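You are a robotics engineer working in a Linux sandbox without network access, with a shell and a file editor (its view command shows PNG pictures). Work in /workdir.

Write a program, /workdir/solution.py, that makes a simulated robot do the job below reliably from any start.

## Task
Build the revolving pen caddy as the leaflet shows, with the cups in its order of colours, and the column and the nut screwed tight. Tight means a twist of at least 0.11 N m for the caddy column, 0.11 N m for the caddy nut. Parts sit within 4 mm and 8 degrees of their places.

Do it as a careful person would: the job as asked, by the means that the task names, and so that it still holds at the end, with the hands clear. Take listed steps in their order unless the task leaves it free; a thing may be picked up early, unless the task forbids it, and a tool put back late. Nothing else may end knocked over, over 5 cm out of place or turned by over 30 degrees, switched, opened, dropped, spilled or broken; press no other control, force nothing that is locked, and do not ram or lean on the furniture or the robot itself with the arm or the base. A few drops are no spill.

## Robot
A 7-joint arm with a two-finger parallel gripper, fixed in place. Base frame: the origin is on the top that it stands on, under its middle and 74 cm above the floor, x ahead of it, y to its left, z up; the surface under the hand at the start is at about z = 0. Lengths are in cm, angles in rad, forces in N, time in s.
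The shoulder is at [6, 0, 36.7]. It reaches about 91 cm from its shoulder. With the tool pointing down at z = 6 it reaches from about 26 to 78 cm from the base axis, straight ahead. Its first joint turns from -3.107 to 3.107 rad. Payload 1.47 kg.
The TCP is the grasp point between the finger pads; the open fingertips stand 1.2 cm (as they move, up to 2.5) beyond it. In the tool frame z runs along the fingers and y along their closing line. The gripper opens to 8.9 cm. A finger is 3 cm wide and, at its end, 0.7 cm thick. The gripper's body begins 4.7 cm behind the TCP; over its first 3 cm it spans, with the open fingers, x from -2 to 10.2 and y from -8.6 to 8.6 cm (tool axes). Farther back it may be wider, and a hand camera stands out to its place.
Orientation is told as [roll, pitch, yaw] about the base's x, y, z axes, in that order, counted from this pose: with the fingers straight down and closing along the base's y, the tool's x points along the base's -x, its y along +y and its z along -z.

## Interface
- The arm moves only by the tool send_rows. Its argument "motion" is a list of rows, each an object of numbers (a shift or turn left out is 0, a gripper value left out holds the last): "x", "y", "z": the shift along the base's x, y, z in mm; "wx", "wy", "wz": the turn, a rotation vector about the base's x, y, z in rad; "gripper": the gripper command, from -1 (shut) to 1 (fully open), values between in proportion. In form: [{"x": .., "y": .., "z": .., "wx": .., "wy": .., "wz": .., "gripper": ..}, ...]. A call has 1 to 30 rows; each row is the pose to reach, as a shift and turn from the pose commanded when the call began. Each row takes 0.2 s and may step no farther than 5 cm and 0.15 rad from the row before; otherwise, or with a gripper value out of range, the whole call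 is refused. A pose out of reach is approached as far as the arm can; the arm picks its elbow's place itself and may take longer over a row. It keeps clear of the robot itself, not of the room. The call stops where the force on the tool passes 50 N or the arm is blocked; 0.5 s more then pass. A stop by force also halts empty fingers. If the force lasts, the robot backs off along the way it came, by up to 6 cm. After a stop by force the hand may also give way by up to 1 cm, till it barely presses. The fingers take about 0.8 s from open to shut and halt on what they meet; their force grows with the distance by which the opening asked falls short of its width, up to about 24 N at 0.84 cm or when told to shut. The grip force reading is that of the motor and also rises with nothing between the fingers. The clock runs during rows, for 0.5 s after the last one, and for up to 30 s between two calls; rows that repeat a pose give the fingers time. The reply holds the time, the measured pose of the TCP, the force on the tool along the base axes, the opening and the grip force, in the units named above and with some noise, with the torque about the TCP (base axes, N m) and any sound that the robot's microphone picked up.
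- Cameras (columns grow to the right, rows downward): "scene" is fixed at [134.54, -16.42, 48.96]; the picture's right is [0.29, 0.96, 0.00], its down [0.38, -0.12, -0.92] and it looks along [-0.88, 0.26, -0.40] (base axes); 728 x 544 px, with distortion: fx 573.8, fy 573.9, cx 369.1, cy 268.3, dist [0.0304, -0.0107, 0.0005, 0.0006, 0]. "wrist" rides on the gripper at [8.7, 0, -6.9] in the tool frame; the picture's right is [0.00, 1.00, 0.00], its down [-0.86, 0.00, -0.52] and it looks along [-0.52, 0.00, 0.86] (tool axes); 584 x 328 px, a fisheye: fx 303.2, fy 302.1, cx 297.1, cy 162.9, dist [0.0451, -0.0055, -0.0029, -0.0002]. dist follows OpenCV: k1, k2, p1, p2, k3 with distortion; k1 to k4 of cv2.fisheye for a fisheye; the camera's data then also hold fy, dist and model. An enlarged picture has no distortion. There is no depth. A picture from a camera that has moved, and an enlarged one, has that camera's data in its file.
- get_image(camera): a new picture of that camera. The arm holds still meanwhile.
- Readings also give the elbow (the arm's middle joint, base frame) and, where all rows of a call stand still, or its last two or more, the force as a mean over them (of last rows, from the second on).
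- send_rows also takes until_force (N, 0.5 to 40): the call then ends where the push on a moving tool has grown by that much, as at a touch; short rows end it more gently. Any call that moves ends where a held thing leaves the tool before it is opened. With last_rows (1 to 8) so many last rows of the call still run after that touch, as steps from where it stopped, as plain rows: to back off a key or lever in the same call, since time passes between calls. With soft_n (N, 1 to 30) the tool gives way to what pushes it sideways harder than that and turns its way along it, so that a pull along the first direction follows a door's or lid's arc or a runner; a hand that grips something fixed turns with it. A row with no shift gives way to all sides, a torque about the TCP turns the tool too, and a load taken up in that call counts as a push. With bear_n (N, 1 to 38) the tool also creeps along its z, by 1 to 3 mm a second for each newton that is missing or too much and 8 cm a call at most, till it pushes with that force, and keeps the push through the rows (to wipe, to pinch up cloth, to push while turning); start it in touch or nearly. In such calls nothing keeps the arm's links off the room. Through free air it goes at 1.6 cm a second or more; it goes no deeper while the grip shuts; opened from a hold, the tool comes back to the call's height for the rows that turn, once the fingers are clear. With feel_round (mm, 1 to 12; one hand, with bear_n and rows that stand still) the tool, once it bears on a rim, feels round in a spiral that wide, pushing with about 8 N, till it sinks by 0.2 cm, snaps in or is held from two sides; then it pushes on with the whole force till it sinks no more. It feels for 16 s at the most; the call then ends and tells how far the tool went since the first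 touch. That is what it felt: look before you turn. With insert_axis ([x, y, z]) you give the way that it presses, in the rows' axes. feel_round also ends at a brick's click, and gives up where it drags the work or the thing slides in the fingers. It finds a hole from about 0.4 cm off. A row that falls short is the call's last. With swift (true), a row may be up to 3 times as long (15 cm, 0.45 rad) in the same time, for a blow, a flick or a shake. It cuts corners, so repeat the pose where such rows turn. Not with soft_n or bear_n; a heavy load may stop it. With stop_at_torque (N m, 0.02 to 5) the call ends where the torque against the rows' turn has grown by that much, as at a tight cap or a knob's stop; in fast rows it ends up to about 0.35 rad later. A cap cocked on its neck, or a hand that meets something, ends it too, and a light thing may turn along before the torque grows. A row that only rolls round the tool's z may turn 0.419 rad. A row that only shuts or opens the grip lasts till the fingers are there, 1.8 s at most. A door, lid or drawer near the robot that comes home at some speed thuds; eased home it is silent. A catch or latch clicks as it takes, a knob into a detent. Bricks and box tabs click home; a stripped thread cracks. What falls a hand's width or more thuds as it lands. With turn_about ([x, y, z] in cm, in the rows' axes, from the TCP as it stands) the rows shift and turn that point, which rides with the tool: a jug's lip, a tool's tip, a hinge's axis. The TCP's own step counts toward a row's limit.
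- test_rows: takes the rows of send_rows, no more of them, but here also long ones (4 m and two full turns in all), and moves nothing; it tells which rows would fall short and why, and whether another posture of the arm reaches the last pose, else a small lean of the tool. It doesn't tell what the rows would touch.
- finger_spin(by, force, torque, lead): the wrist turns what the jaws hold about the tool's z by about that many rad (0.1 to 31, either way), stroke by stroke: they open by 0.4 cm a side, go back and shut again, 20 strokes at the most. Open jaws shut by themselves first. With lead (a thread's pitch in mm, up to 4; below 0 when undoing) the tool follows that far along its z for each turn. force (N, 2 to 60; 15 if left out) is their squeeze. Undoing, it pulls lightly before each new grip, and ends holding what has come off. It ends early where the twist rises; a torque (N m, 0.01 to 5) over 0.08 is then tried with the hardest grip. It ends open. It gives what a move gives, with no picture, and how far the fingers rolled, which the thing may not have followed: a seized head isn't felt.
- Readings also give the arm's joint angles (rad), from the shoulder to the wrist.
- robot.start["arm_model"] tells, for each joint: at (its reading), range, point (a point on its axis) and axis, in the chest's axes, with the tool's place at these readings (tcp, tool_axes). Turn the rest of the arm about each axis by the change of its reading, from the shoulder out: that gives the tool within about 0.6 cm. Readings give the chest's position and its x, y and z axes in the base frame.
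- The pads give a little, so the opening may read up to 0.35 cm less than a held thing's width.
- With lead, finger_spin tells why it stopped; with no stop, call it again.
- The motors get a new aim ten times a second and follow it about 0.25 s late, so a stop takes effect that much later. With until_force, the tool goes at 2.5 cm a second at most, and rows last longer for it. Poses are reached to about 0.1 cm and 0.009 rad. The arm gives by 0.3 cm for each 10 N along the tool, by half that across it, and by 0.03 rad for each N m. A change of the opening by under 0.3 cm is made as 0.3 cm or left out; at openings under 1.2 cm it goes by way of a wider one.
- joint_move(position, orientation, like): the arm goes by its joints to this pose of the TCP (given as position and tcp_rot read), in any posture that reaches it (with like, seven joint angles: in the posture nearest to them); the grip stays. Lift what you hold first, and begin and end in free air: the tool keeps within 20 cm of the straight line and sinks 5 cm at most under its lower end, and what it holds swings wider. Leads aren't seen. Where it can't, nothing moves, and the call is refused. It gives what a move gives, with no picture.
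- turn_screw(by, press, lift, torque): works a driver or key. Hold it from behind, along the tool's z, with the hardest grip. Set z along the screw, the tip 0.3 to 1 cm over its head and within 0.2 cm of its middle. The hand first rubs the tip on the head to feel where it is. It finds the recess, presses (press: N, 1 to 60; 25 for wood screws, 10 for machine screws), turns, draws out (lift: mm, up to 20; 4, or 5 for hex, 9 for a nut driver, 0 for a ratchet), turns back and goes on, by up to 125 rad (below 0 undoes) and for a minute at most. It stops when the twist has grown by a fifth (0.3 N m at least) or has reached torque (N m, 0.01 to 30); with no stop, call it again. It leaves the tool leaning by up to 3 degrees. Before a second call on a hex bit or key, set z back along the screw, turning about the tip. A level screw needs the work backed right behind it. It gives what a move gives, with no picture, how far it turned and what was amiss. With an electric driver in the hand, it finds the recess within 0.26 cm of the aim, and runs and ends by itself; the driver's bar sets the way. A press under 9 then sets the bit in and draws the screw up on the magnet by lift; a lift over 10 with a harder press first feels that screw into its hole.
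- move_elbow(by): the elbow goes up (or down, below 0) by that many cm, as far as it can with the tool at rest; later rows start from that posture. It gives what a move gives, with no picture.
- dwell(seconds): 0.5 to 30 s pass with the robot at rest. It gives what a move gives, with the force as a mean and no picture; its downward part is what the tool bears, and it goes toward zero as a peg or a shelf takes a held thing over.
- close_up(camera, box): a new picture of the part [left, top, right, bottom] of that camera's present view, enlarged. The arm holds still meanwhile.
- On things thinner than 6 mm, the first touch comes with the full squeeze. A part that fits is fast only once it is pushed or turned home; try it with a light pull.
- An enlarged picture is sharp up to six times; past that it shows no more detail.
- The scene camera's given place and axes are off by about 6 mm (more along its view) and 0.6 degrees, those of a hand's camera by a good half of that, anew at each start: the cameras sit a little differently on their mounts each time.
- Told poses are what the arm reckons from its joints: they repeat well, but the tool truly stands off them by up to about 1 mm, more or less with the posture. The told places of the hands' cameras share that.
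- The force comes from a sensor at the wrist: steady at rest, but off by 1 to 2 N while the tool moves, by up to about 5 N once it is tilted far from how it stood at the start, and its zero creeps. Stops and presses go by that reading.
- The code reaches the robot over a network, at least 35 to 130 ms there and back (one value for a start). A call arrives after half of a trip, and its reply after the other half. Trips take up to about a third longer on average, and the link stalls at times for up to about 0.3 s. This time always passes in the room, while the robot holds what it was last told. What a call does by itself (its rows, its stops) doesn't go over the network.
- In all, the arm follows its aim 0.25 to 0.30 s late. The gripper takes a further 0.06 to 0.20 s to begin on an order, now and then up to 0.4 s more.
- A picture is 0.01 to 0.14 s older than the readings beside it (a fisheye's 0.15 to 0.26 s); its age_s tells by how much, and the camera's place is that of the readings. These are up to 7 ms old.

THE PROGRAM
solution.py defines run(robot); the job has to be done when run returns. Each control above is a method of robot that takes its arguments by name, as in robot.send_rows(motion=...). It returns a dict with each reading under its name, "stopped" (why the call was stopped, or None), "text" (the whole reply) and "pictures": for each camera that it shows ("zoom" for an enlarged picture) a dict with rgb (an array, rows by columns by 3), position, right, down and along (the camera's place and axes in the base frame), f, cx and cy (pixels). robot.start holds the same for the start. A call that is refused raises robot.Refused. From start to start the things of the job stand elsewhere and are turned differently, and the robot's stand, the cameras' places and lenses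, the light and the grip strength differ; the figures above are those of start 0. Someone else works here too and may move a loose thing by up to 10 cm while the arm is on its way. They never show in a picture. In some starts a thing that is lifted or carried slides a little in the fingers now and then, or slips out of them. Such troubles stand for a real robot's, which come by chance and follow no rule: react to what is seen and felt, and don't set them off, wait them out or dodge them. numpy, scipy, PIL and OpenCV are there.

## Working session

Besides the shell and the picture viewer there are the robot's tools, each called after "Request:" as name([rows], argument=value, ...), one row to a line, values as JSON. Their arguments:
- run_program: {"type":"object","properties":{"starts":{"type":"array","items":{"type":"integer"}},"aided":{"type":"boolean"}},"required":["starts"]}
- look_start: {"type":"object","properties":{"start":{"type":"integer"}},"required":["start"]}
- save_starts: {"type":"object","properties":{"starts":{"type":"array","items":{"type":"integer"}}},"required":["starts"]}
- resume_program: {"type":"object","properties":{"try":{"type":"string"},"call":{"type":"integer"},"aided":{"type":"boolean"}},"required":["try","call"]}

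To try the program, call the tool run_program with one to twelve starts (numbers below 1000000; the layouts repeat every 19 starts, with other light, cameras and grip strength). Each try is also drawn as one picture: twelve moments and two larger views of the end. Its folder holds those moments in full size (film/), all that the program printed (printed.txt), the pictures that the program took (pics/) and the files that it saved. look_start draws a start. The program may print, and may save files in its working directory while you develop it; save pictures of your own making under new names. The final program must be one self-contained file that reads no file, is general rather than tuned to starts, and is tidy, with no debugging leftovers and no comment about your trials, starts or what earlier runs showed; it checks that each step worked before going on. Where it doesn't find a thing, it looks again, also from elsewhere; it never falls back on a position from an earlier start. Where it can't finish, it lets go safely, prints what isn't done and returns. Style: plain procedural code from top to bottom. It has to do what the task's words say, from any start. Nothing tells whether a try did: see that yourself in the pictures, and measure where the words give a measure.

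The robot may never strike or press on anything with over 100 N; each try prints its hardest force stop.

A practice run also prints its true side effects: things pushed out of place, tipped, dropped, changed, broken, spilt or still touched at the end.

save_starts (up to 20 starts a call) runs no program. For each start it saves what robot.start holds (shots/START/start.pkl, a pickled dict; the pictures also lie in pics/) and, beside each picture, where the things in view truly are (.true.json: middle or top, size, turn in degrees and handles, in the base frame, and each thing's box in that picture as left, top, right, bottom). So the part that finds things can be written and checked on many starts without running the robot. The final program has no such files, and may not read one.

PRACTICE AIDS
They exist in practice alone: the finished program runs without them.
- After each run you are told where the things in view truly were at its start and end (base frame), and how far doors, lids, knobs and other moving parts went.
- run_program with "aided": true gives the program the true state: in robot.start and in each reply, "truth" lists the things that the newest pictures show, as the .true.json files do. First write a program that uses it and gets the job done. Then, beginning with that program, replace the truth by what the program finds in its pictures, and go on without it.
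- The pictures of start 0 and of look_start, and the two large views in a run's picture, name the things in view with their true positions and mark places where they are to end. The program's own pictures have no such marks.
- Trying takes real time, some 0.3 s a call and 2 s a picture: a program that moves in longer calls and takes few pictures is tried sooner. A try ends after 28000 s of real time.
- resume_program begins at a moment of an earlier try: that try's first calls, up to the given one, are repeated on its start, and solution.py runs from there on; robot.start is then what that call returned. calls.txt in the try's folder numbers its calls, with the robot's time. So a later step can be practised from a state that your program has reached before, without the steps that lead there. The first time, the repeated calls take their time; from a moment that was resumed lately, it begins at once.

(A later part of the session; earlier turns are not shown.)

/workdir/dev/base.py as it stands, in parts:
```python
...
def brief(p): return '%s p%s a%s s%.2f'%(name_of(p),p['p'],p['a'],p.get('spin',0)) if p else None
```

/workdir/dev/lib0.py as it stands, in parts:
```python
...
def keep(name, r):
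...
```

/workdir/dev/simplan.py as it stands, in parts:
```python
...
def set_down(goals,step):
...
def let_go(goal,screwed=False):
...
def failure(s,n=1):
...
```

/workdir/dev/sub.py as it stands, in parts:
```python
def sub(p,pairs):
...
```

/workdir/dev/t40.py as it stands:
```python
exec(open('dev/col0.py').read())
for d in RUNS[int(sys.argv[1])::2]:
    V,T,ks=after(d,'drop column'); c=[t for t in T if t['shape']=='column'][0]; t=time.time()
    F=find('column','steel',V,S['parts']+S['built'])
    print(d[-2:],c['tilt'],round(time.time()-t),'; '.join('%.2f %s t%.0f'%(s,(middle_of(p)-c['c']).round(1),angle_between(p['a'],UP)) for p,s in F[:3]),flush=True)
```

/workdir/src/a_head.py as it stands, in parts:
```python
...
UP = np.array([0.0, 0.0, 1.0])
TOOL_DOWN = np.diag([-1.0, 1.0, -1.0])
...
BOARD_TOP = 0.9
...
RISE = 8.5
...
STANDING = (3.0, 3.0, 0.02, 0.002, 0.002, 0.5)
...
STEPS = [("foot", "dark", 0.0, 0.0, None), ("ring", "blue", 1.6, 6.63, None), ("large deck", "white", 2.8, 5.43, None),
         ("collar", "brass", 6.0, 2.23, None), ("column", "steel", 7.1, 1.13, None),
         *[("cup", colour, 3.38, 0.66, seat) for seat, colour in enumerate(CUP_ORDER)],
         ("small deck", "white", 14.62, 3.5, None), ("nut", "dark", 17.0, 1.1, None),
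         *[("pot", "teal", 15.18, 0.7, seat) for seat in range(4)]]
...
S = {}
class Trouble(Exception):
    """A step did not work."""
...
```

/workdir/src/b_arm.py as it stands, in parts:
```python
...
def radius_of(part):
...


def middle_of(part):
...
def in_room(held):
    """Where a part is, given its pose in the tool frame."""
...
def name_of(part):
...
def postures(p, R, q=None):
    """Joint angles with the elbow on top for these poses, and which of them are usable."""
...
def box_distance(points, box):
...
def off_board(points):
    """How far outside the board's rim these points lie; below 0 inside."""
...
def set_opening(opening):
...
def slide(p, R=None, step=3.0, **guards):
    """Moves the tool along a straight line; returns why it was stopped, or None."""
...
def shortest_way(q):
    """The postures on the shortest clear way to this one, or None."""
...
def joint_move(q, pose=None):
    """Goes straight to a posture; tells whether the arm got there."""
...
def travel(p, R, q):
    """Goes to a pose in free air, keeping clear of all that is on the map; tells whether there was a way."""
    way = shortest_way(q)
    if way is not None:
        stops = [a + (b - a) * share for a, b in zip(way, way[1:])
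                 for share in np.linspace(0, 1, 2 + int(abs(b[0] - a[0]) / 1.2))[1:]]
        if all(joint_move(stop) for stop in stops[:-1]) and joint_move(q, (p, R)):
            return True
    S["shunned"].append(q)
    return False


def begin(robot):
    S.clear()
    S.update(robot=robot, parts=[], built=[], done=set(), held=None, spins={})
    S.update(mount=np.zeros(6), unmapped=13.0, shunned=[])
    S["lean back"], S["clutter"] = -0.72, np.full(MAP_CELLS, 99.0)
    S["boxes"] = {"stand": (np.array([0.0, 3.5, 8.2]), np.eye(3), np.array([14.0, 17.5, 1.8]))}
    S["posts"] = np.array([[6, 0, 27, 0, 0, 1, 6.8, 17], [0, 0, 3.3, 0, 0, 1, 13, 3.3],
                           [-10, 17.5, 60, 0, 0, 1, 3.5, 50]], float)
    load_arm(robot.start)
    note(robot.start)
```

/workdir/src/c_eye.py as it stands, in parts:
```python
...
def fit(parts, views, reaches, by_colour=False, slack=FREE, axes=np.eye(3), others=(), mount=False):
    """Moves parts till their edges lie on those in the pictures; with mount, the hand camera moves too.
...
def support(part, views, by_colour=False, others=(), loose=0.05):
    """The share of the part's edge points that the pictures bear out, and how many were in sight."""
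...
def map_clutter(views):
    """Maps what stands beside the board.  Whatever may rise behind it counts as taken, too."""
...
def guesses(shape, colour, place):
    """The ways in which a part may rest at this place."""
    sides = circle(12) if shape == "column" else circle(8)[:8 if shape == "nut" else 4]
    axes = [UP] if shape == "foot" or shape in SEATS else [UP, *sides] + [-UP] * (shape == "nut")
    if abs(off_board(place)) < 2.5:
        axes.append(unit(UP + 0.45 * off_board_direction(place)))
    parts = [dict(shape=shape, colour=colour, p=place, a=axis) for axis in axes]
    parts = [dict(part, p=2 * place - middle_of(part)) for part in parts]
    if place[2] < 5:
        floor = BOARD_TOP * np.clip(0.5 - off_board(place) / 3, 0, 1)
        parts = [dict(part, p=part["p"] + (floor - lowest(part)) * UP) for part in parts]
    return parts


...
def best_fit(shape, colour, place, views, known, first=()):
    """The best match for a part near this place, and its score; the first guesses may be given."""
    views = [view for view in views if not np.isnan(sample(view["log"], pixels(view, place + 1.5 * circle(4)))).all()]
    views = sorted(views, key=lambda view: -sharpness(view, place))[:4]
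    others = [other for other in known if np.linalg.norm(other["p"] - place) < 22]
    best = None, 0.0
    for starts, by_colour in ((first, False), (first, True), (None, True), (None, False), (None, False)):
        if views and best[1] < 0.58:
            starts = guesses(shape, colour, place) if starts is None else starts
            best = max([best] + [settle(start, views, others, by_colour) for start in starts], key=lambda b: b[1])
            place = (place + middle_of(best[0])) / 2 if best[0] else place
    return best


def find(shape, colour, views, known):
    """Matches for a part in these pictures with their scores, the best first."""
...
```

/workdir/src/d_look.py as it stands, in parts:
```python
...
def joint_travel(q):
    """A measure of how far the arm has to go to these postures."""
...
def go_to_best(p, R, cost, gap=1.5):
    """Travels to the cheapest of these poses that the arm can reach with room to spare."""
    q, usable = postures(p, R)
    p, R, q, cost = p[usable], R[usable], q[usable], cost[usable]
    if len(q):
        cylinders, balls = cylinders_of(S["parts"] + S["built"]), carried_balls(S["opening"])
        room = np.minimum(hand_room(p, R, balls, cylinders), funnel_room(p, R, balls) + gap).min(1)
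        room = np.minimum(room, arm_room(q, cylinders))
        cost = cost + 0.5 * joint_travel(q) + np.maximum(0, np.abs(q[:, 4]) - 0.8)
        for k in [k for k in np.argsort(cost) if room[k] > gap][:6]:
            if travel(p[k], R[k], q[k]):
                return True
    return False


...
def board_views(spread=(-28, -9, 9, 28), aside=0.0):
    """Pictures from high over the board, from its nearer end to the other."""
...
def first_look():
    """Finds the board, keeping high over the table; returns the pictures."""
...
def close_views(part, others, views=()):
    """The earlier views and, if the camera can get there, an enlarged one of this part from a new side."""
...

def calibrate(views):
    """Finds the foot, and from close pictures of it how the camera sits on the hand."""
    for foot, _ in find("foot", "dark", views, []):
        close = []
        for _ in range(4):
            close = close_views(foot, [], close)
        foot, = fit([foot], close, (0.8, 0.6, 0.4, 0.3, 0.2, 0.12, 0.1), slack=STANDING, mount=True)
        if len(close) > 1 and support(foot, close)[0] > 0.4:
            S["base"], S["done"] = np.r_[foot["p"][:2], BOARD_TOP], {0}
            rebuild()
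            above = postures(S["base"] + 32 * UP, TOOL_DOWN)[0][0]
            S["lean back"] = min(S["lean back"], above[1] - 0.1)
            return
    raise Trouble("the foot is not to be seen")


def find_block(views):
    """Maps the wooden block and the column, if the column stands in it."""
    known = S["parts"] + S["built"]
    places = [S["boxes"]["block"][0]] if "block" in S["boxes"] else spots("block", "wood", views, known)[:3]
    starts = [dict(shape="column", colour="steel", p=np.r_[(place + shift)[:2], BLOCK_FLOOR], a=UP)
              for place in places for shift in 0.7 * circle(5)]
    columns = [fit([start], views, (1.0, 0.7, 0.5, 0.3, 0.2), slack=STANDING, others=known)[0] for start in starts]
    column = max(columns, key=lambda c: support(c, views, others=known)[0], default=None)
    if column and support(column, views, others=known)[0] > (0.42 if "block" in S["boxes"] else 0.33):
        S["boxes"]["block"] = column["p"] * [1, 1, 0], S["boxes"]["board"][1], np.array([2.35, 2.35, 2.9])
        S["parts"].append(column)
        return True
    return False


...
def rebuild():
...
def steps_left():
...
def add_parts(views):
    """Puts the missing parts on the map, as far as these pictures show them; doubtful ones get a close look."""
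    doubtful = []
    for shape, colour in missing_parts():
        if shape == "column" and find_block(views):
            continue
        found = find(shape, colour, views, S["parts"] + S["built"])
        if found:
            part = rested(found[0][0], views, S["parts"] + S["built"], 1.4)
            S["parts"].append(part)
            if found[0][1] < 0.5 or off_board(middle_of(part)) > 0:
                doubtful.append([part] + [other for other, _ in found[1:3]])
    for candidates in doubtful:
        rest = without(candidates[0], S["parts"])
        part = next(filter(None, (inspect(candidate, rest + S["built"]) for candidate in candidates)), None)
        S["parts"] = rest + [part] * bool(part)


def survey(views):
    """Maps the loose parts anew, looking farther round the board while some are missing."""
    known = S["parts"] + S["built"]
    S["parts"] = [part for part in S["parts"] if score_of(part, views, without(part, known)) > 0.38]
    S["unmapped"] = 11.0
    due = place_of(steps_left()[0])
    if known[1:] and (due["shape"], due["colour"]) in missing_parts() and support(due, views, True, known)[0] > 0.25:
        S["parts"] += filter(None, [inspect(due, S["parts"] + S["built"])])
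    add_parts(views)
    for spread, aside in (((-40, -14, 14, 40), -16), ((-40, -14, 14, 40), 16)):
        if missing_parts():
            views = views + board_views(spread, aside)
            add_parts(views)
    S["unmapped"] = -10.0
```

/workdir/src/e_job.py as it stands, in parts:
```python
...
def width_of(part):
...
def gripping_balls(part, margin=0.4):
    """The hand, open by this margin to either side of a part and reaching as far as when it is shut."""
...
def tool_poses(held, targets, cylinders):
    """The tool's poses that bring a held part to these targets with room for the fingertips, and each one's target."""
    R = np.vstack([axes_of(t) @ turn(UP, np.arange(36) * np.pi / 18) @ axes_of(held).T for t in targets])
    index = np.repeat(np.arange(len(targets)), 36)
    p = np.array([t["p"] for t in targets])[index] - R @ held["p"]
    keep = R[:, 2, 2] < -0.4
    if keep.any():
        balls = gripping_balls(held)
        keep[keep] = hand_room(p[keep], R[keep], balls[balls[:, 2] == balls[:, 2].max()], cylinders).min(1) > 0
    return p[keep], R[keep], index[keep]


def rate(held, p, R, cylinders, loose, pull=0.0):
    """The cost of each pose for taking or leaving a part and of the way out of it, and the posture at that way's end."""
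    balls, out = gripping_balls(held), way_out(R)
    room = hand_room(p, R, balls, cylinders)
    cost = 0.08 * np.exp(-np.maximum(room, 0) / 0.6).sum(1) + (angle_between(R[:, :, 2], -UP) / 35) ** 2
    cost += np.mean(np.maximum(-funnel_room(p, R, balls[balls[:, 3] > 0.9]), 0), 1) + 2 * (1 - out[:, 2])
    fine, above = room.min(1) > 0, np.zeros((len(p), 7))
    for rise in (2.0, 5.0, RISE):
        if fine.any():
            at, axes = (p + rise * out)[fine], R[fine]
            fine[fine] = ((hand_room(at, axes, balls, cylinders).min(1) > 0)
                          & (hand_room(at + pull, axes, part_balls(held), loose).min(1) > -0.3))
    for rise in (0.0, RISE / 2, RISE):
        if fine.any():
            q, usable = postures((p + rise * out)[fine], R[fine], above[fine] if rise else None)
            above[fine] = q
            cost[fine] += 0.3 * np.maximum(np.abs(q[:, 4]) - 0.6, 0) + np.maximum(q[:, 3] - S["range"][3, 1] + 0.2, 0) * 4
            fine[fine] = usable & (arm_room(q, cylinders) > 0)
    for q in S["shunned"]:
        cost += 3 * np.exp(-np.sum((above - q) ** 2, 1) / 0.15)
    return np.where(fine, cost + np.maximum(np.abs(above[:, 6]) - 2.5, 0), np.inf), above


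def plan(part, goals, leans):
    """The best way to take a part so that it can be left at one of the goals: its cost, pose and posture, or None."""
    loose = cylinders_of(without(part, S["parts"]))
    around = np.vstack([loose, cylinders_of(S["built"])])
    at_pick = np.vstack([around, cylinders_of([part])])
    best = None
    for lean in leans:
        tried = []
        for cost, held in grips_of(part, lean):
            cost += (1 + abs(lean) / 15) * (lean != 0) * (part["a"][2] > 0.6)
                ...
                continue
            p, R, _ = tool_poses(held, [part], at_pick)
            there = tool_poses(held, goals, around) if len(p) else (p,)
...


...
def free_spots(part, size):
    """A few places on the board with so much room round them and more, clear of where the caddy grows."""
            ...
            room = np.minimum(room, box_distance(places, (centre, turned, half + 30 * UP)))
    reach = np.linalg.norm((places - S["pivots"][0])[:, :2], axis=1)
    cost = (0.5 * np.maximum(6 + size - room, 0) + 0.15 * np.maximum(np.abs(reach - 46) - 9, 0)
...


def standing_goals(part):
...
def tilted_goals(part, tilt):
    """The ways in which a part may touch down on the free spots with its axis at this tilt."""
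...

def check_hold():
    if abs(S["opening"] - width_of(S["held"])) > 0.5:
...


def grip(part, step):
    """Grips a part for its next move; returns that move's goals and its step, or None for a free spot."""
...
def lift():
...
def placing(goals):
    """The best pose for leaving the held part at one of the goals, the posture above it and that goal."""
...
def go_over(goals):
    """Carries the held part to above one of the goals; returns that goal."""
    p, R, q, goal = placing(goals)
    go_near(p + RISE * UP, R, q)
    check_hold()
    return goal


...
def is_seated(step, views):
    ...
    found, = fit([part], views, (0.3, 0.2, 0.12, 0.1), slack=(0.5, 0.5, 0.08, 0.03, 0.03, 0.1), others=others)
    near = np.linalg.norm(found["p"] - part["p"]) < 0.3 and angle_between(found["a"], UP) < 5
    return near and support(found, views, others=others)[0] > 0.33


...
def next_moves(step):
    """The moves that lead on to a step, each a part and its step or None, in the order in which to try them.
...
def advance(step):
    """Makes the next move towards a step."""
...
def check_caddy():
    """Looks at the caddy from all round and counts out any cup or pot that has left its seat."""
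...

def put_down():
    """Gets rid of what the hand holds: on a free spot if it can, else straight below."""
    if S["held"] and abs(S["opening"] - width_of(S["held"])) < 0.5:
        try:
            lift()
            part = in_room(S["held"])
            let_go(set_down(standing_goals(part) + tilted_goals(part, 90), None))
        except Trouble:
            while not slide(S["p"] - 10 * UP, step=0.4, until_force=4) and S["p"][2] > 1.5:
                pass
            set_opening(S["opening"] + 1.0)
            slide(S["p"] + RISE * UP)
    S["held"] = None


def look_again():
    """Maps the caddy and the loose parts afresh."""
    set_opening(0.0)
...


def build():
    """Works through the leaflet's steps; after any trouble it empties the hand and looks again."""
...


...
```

View /workdir/dev/a.png

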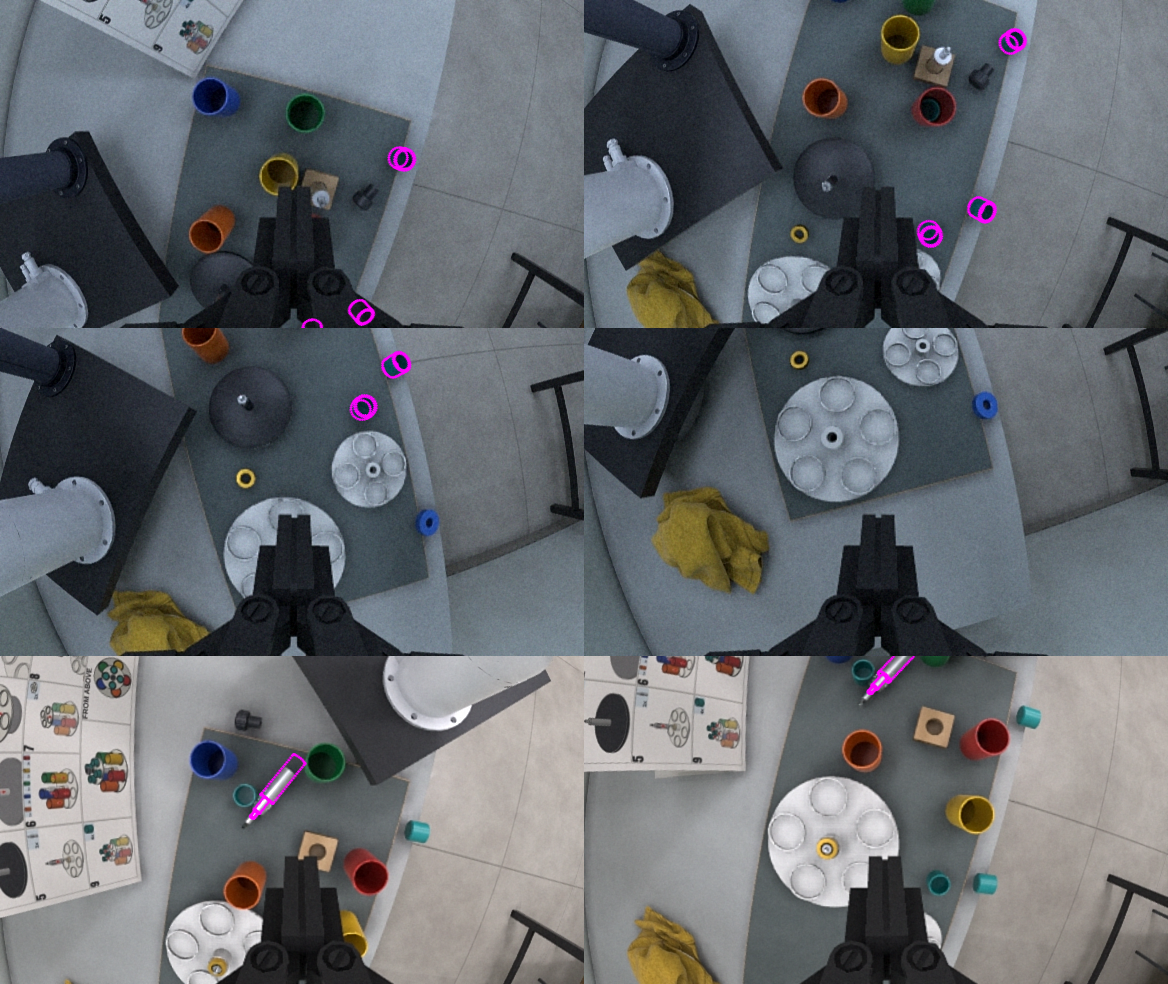

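```bash
cd /workdir; python - <<'EOF'
import sys; sys.path.insert(0,'dev')
from sub import sub
sub('src/c_eye.py',[
('''    parts = [dict(part, p=2 * place - middle_of(part)) for part in parts]
''','''    parts = [dict(part, p=2 * place - middle_of(part) + shift * part["a"]) for part in parts
             for shift in ((-1, 1, 3) if shape == "column" and part["a"] is not UP else (0,))]
'''),
('''    for starts, by_colour in ((first, False), (first, True), (None, True), (None, False), (None, False)):
''','''    rounds = [(first, False), (first, True), (None, True), (None, False), (None, False)]
    for starts, by_colour in rounds[:3 if colour == "steel" else 5]:
''')])
sub('src/b_arm.py',[
('''    way = shortest_way(q)
    if way is not None:
''','''    way = shortest_way(q)
    S["shunned"].append(q)
    if way is not None:
'''),
('''        if all(joint_move(stop) for stop in stops[:-1]) and joint_move(q, (p, R)):
            return True
    S["shunned"].append(q)
    return False
''','''        if all(joint_move(stop) for stop in stops[:-1]) and joint_move(q, (p, R)):
            S["shunned"].pop()
            return True
    return False


def posture_cost(q):
    """A cost for postures near those with which something went wrong."""
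    return sum(3 * np.exp(-np.sum((q - other) ** 2, 1) / 0.15) for other in S["shunned"])
'''),
('shunned=[])','shunned=[], tried=[])')])
sub('src/d_look.py',[
('''        cost = cost + 0.5 * joint_travel(q) + np.maximum(0, np.abs(q[:, 4]) - 0.8)
''','''        cost = cost + 0.5 * joint_travel(q) + np.maximum(0, np.abs(q[:, 4]) - 0.8) + posture_cost(q)
'''),
(('def calibrate(views):','def find_block(views):'),'''def find_foot(views):
    """Finds the foot, and from close pictures of it how the camera sits on the hand; tells whether it did."""
    for foot, _ in find("foot", "dark", views, []):
        close = []
        for _ in range(4):
            close = close_views(foot, [], close)
        foot, = fit([foot], close, (0.8, 0.6, 0.4, 0.3, 0.2, 0.12, 0.1), slack=STANDING, mount=True)
        if len(close) > 1 and support(foot, close)[0] > 0.4:
            S["base"], S["done"] = np.r_[foot["p"][:2], BOARD_TOP], {0}
            rebuild()
            above = postures(S["base"] + 32 * UP, TOOL_DOWN)[0][0]
            S["lean back"] = min(S["lean back"], above[1] - 0.1)
            return True
    return False


'''),
('''    S["unmapped"] = -10.0''','''    S["unmapped"], S["tried"] = -10.0, []'''),
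])
sub('src/e_job.py',[
('''    """The tool's poses that bring a held part to these targets with room for the fingertips, and each one's target."""
''','''    """The tool's poses that bring a held part to these targets, and each one's target.

    The fingertips have room there, both open and shut."""
'''),
('''        balls = gripping_balls(held)
        keep[keep]''','''        balls = np.vstack([gripping_balls(held), gripping_balls(held, 0.0)])
        keep[keep]'''),
('balls[balls[:, 2] == balls[:, 2].max()]','balls[balls[:, 2] > balls[:, 2].max() - 0.1]'),
('''    for q in S["shunned"]:
        cost += 3 * np.exp(-np.sum((above - q) ** 2, 1) / 0.15)
    return np.where(fine, cost + np.maximum(np.abs(above[:, 6]) - 2.5, 0), np.inf), above
''','''    return np.where(fine, cost + posture_cost(above) + np.maximum(np.abs(above[:, 6]) - 2.5, 0), np.inf), above
'''),
('p, R, _ = tool_poses(held, [part], at_pick)','p, R, _ = tool_poses(held, [part], around)'),
('''    reach = np.linalg.norm((places''','''    for place in S["tried"]:
        room = np.minimum(room, np.linalg.norm((places - place)[:, :2], axis=1) - 7)
    reach = np.linalg.norm((places'''),
('''    p, R, q, goal = placing(goals)
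''','''    p, R, q, goal = placing(goals)
    S["tried"].append(middle_of(goal))
'''),
('''    S["parts"].append(part)
    S["held"] = None
''','''    S["parts"].append(part)
    S["held"], S["tried"] = None, []
'''),
('''    near = np.linalg.norm(found["p"] - part["p"]) < 0.3 and''','''    near = np.linalg.norm(found["p"] - part["p"]) < 0.36 and'''),
(('def check_hold():','def grip(part, step):'),'''def is_holding():
    return S["held"] is not None and abs(S["opening"] - width_of(S["held"])) < 0.5


def check_hold():
    if not is_holding():
        raise Trouble("the " + name_of(S["held"]) + " is not in the fingers")


'''),
(('def put_down():','def look_again():'),'''def put_down():
    """Gets rid of what the hand holds: on one of the free spots if it can, else straight below."""
    for _ in range(4):
        if is_holding():
            with contextlib.suppress(Trouble):
                lift()
                part = in_room(S["held"])
                let_go(set_down(standing_goals(part) + tilted_goals(part, 25) + tilted_goals(part, 90), None))
    if is_holding():
        while not slide(S["p"] - 10 * UP, step=0.4, until_force=4) and S["p"][2] > 1.5:
            pass
        set_opening(S["opening"] + 1.0)
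        slide(S["p"] + RISE * UP)
    S["held"] = None


'''),
(('def build():',None),'''def look_round():
    """Maps the board, the things beside it, the foot and the loose parts."""
    views = first_look()
    map_clutter(views)
    if not (find_foot(views) or find_foot(board_views((-20, 0, 20), 8)) or find_foot(board_views((-20, 0, 20), -8))):
        raise Trouble("the foot is not to be seen")
    survey(views)
    map_clutter(views)


def build():
    """Works through the leaflet's steps; after any trouble it empties the hand and looks again."""
    troubles, mapped = 0, False
    for _ in range(80):
        try:
            if not mapped:
                put_down()
                look_again() if S["built"] else look_round()
                mapped = True
            advance(steps_left()[0])
            if not steps_left():
                check_caddy()
                if not steps_left():
                    return
                raise Trouble("a part has left its seat")
        except Trouble as trouble:
            troubles, mapped = troubles + 1, False
            if troubles > 12:
                raise
            print("Trying again:", trouble)
    raise Trouble("the work does not get on")


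def run(robot):
    begin(robot)
    try:
        build()
        print("The caddy is built.")
    except Trouble as trouble:
        put_down()
        print("Gave up:", trouble)
        print("Not in place:", ", ".join(name_of(dict(shape=STEPS[k][0], colour=STEPS[k][1])) for k in steps_left()))
'''),
])
EOF
cat > dev/t42.py <<'EOF'
__name__='x'
exec(open('dev/simplan.py').read())
for s in (104,110,135,136):
    failure(s); S.setdefault('tried',[]); step=steps_left()[0]
    for p,_ in next_moves(step)[:4]:
        m=middle_of(p); print(s,brief(p),'r %.1f caddy %.1f stand %.1f offb %.1f block %.1f'%(np.linalg.norm((m-S['pivots'][0])[:2]),np.linalg.norm((m-S['base'])[:2]),box_distance(m*[1,1,0]+8*UP,S['boxes']['stand']),off_board(m),box_distance(m,S['boxes']['block'])),len(free_spots(p,radius_of(p))))
EOF
python dev/t42.py; python dev/t40.py 1 | tail -2
```

```text
104 red cup p[13.37 -2.85  2.35] a[-1.    0.06 -0.01] s1.51 r 4.3 caddy 40.6 stand -1.6 offb 6.9 block 19.4 4
110 pot p[14.42 14.67  1.64] a[-1.   -0.04 -0.01] s0.82 r 16.2 caddy 41.2 stand -1.1 offb 3.3 block 15.9 4
135 nut p[13.66  3.63  1.59] a[ 0.07 -1.    0.01] s0.07 r 8.0 caddy 36.4 stand -0.2 offb 2.3 block 18.5 4
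136 ring p[15.43 10.39  0.9 ] a[0. 0. 1.] s0.00 r 14.0 caddy 11.1 stand 1.4 offb -0.3 block 25.3 4
43 90 2 0.61 [-0.2  0.1  0.1] t92
47 90 2 0.62 [-0.3  0.1  0.1] t91
```

```bash
cd /workdir && wc -l src/*.py && ls runs | tail -20 && free -m
```

```text
   99 src/a_head.py
  378 src/b_arm.py
  456 src/c_eye.py
  260 src/d_look.py
  604 src/e_job.py
 1797 total
012_start30
012_start31
012_start34
012_start35
012_start37
012_start38
012_start51
012_start55
013_start39
013_start40
013_start41
013_start43
013_start44
013_start47
013_start48
013_start52
013_start56
013_start57
013_start70
013_start74
               total        used        free      shared  buff/cache   available
Mem:            3984         331        3259          13         622        3653
Swap:              0           0           0
```

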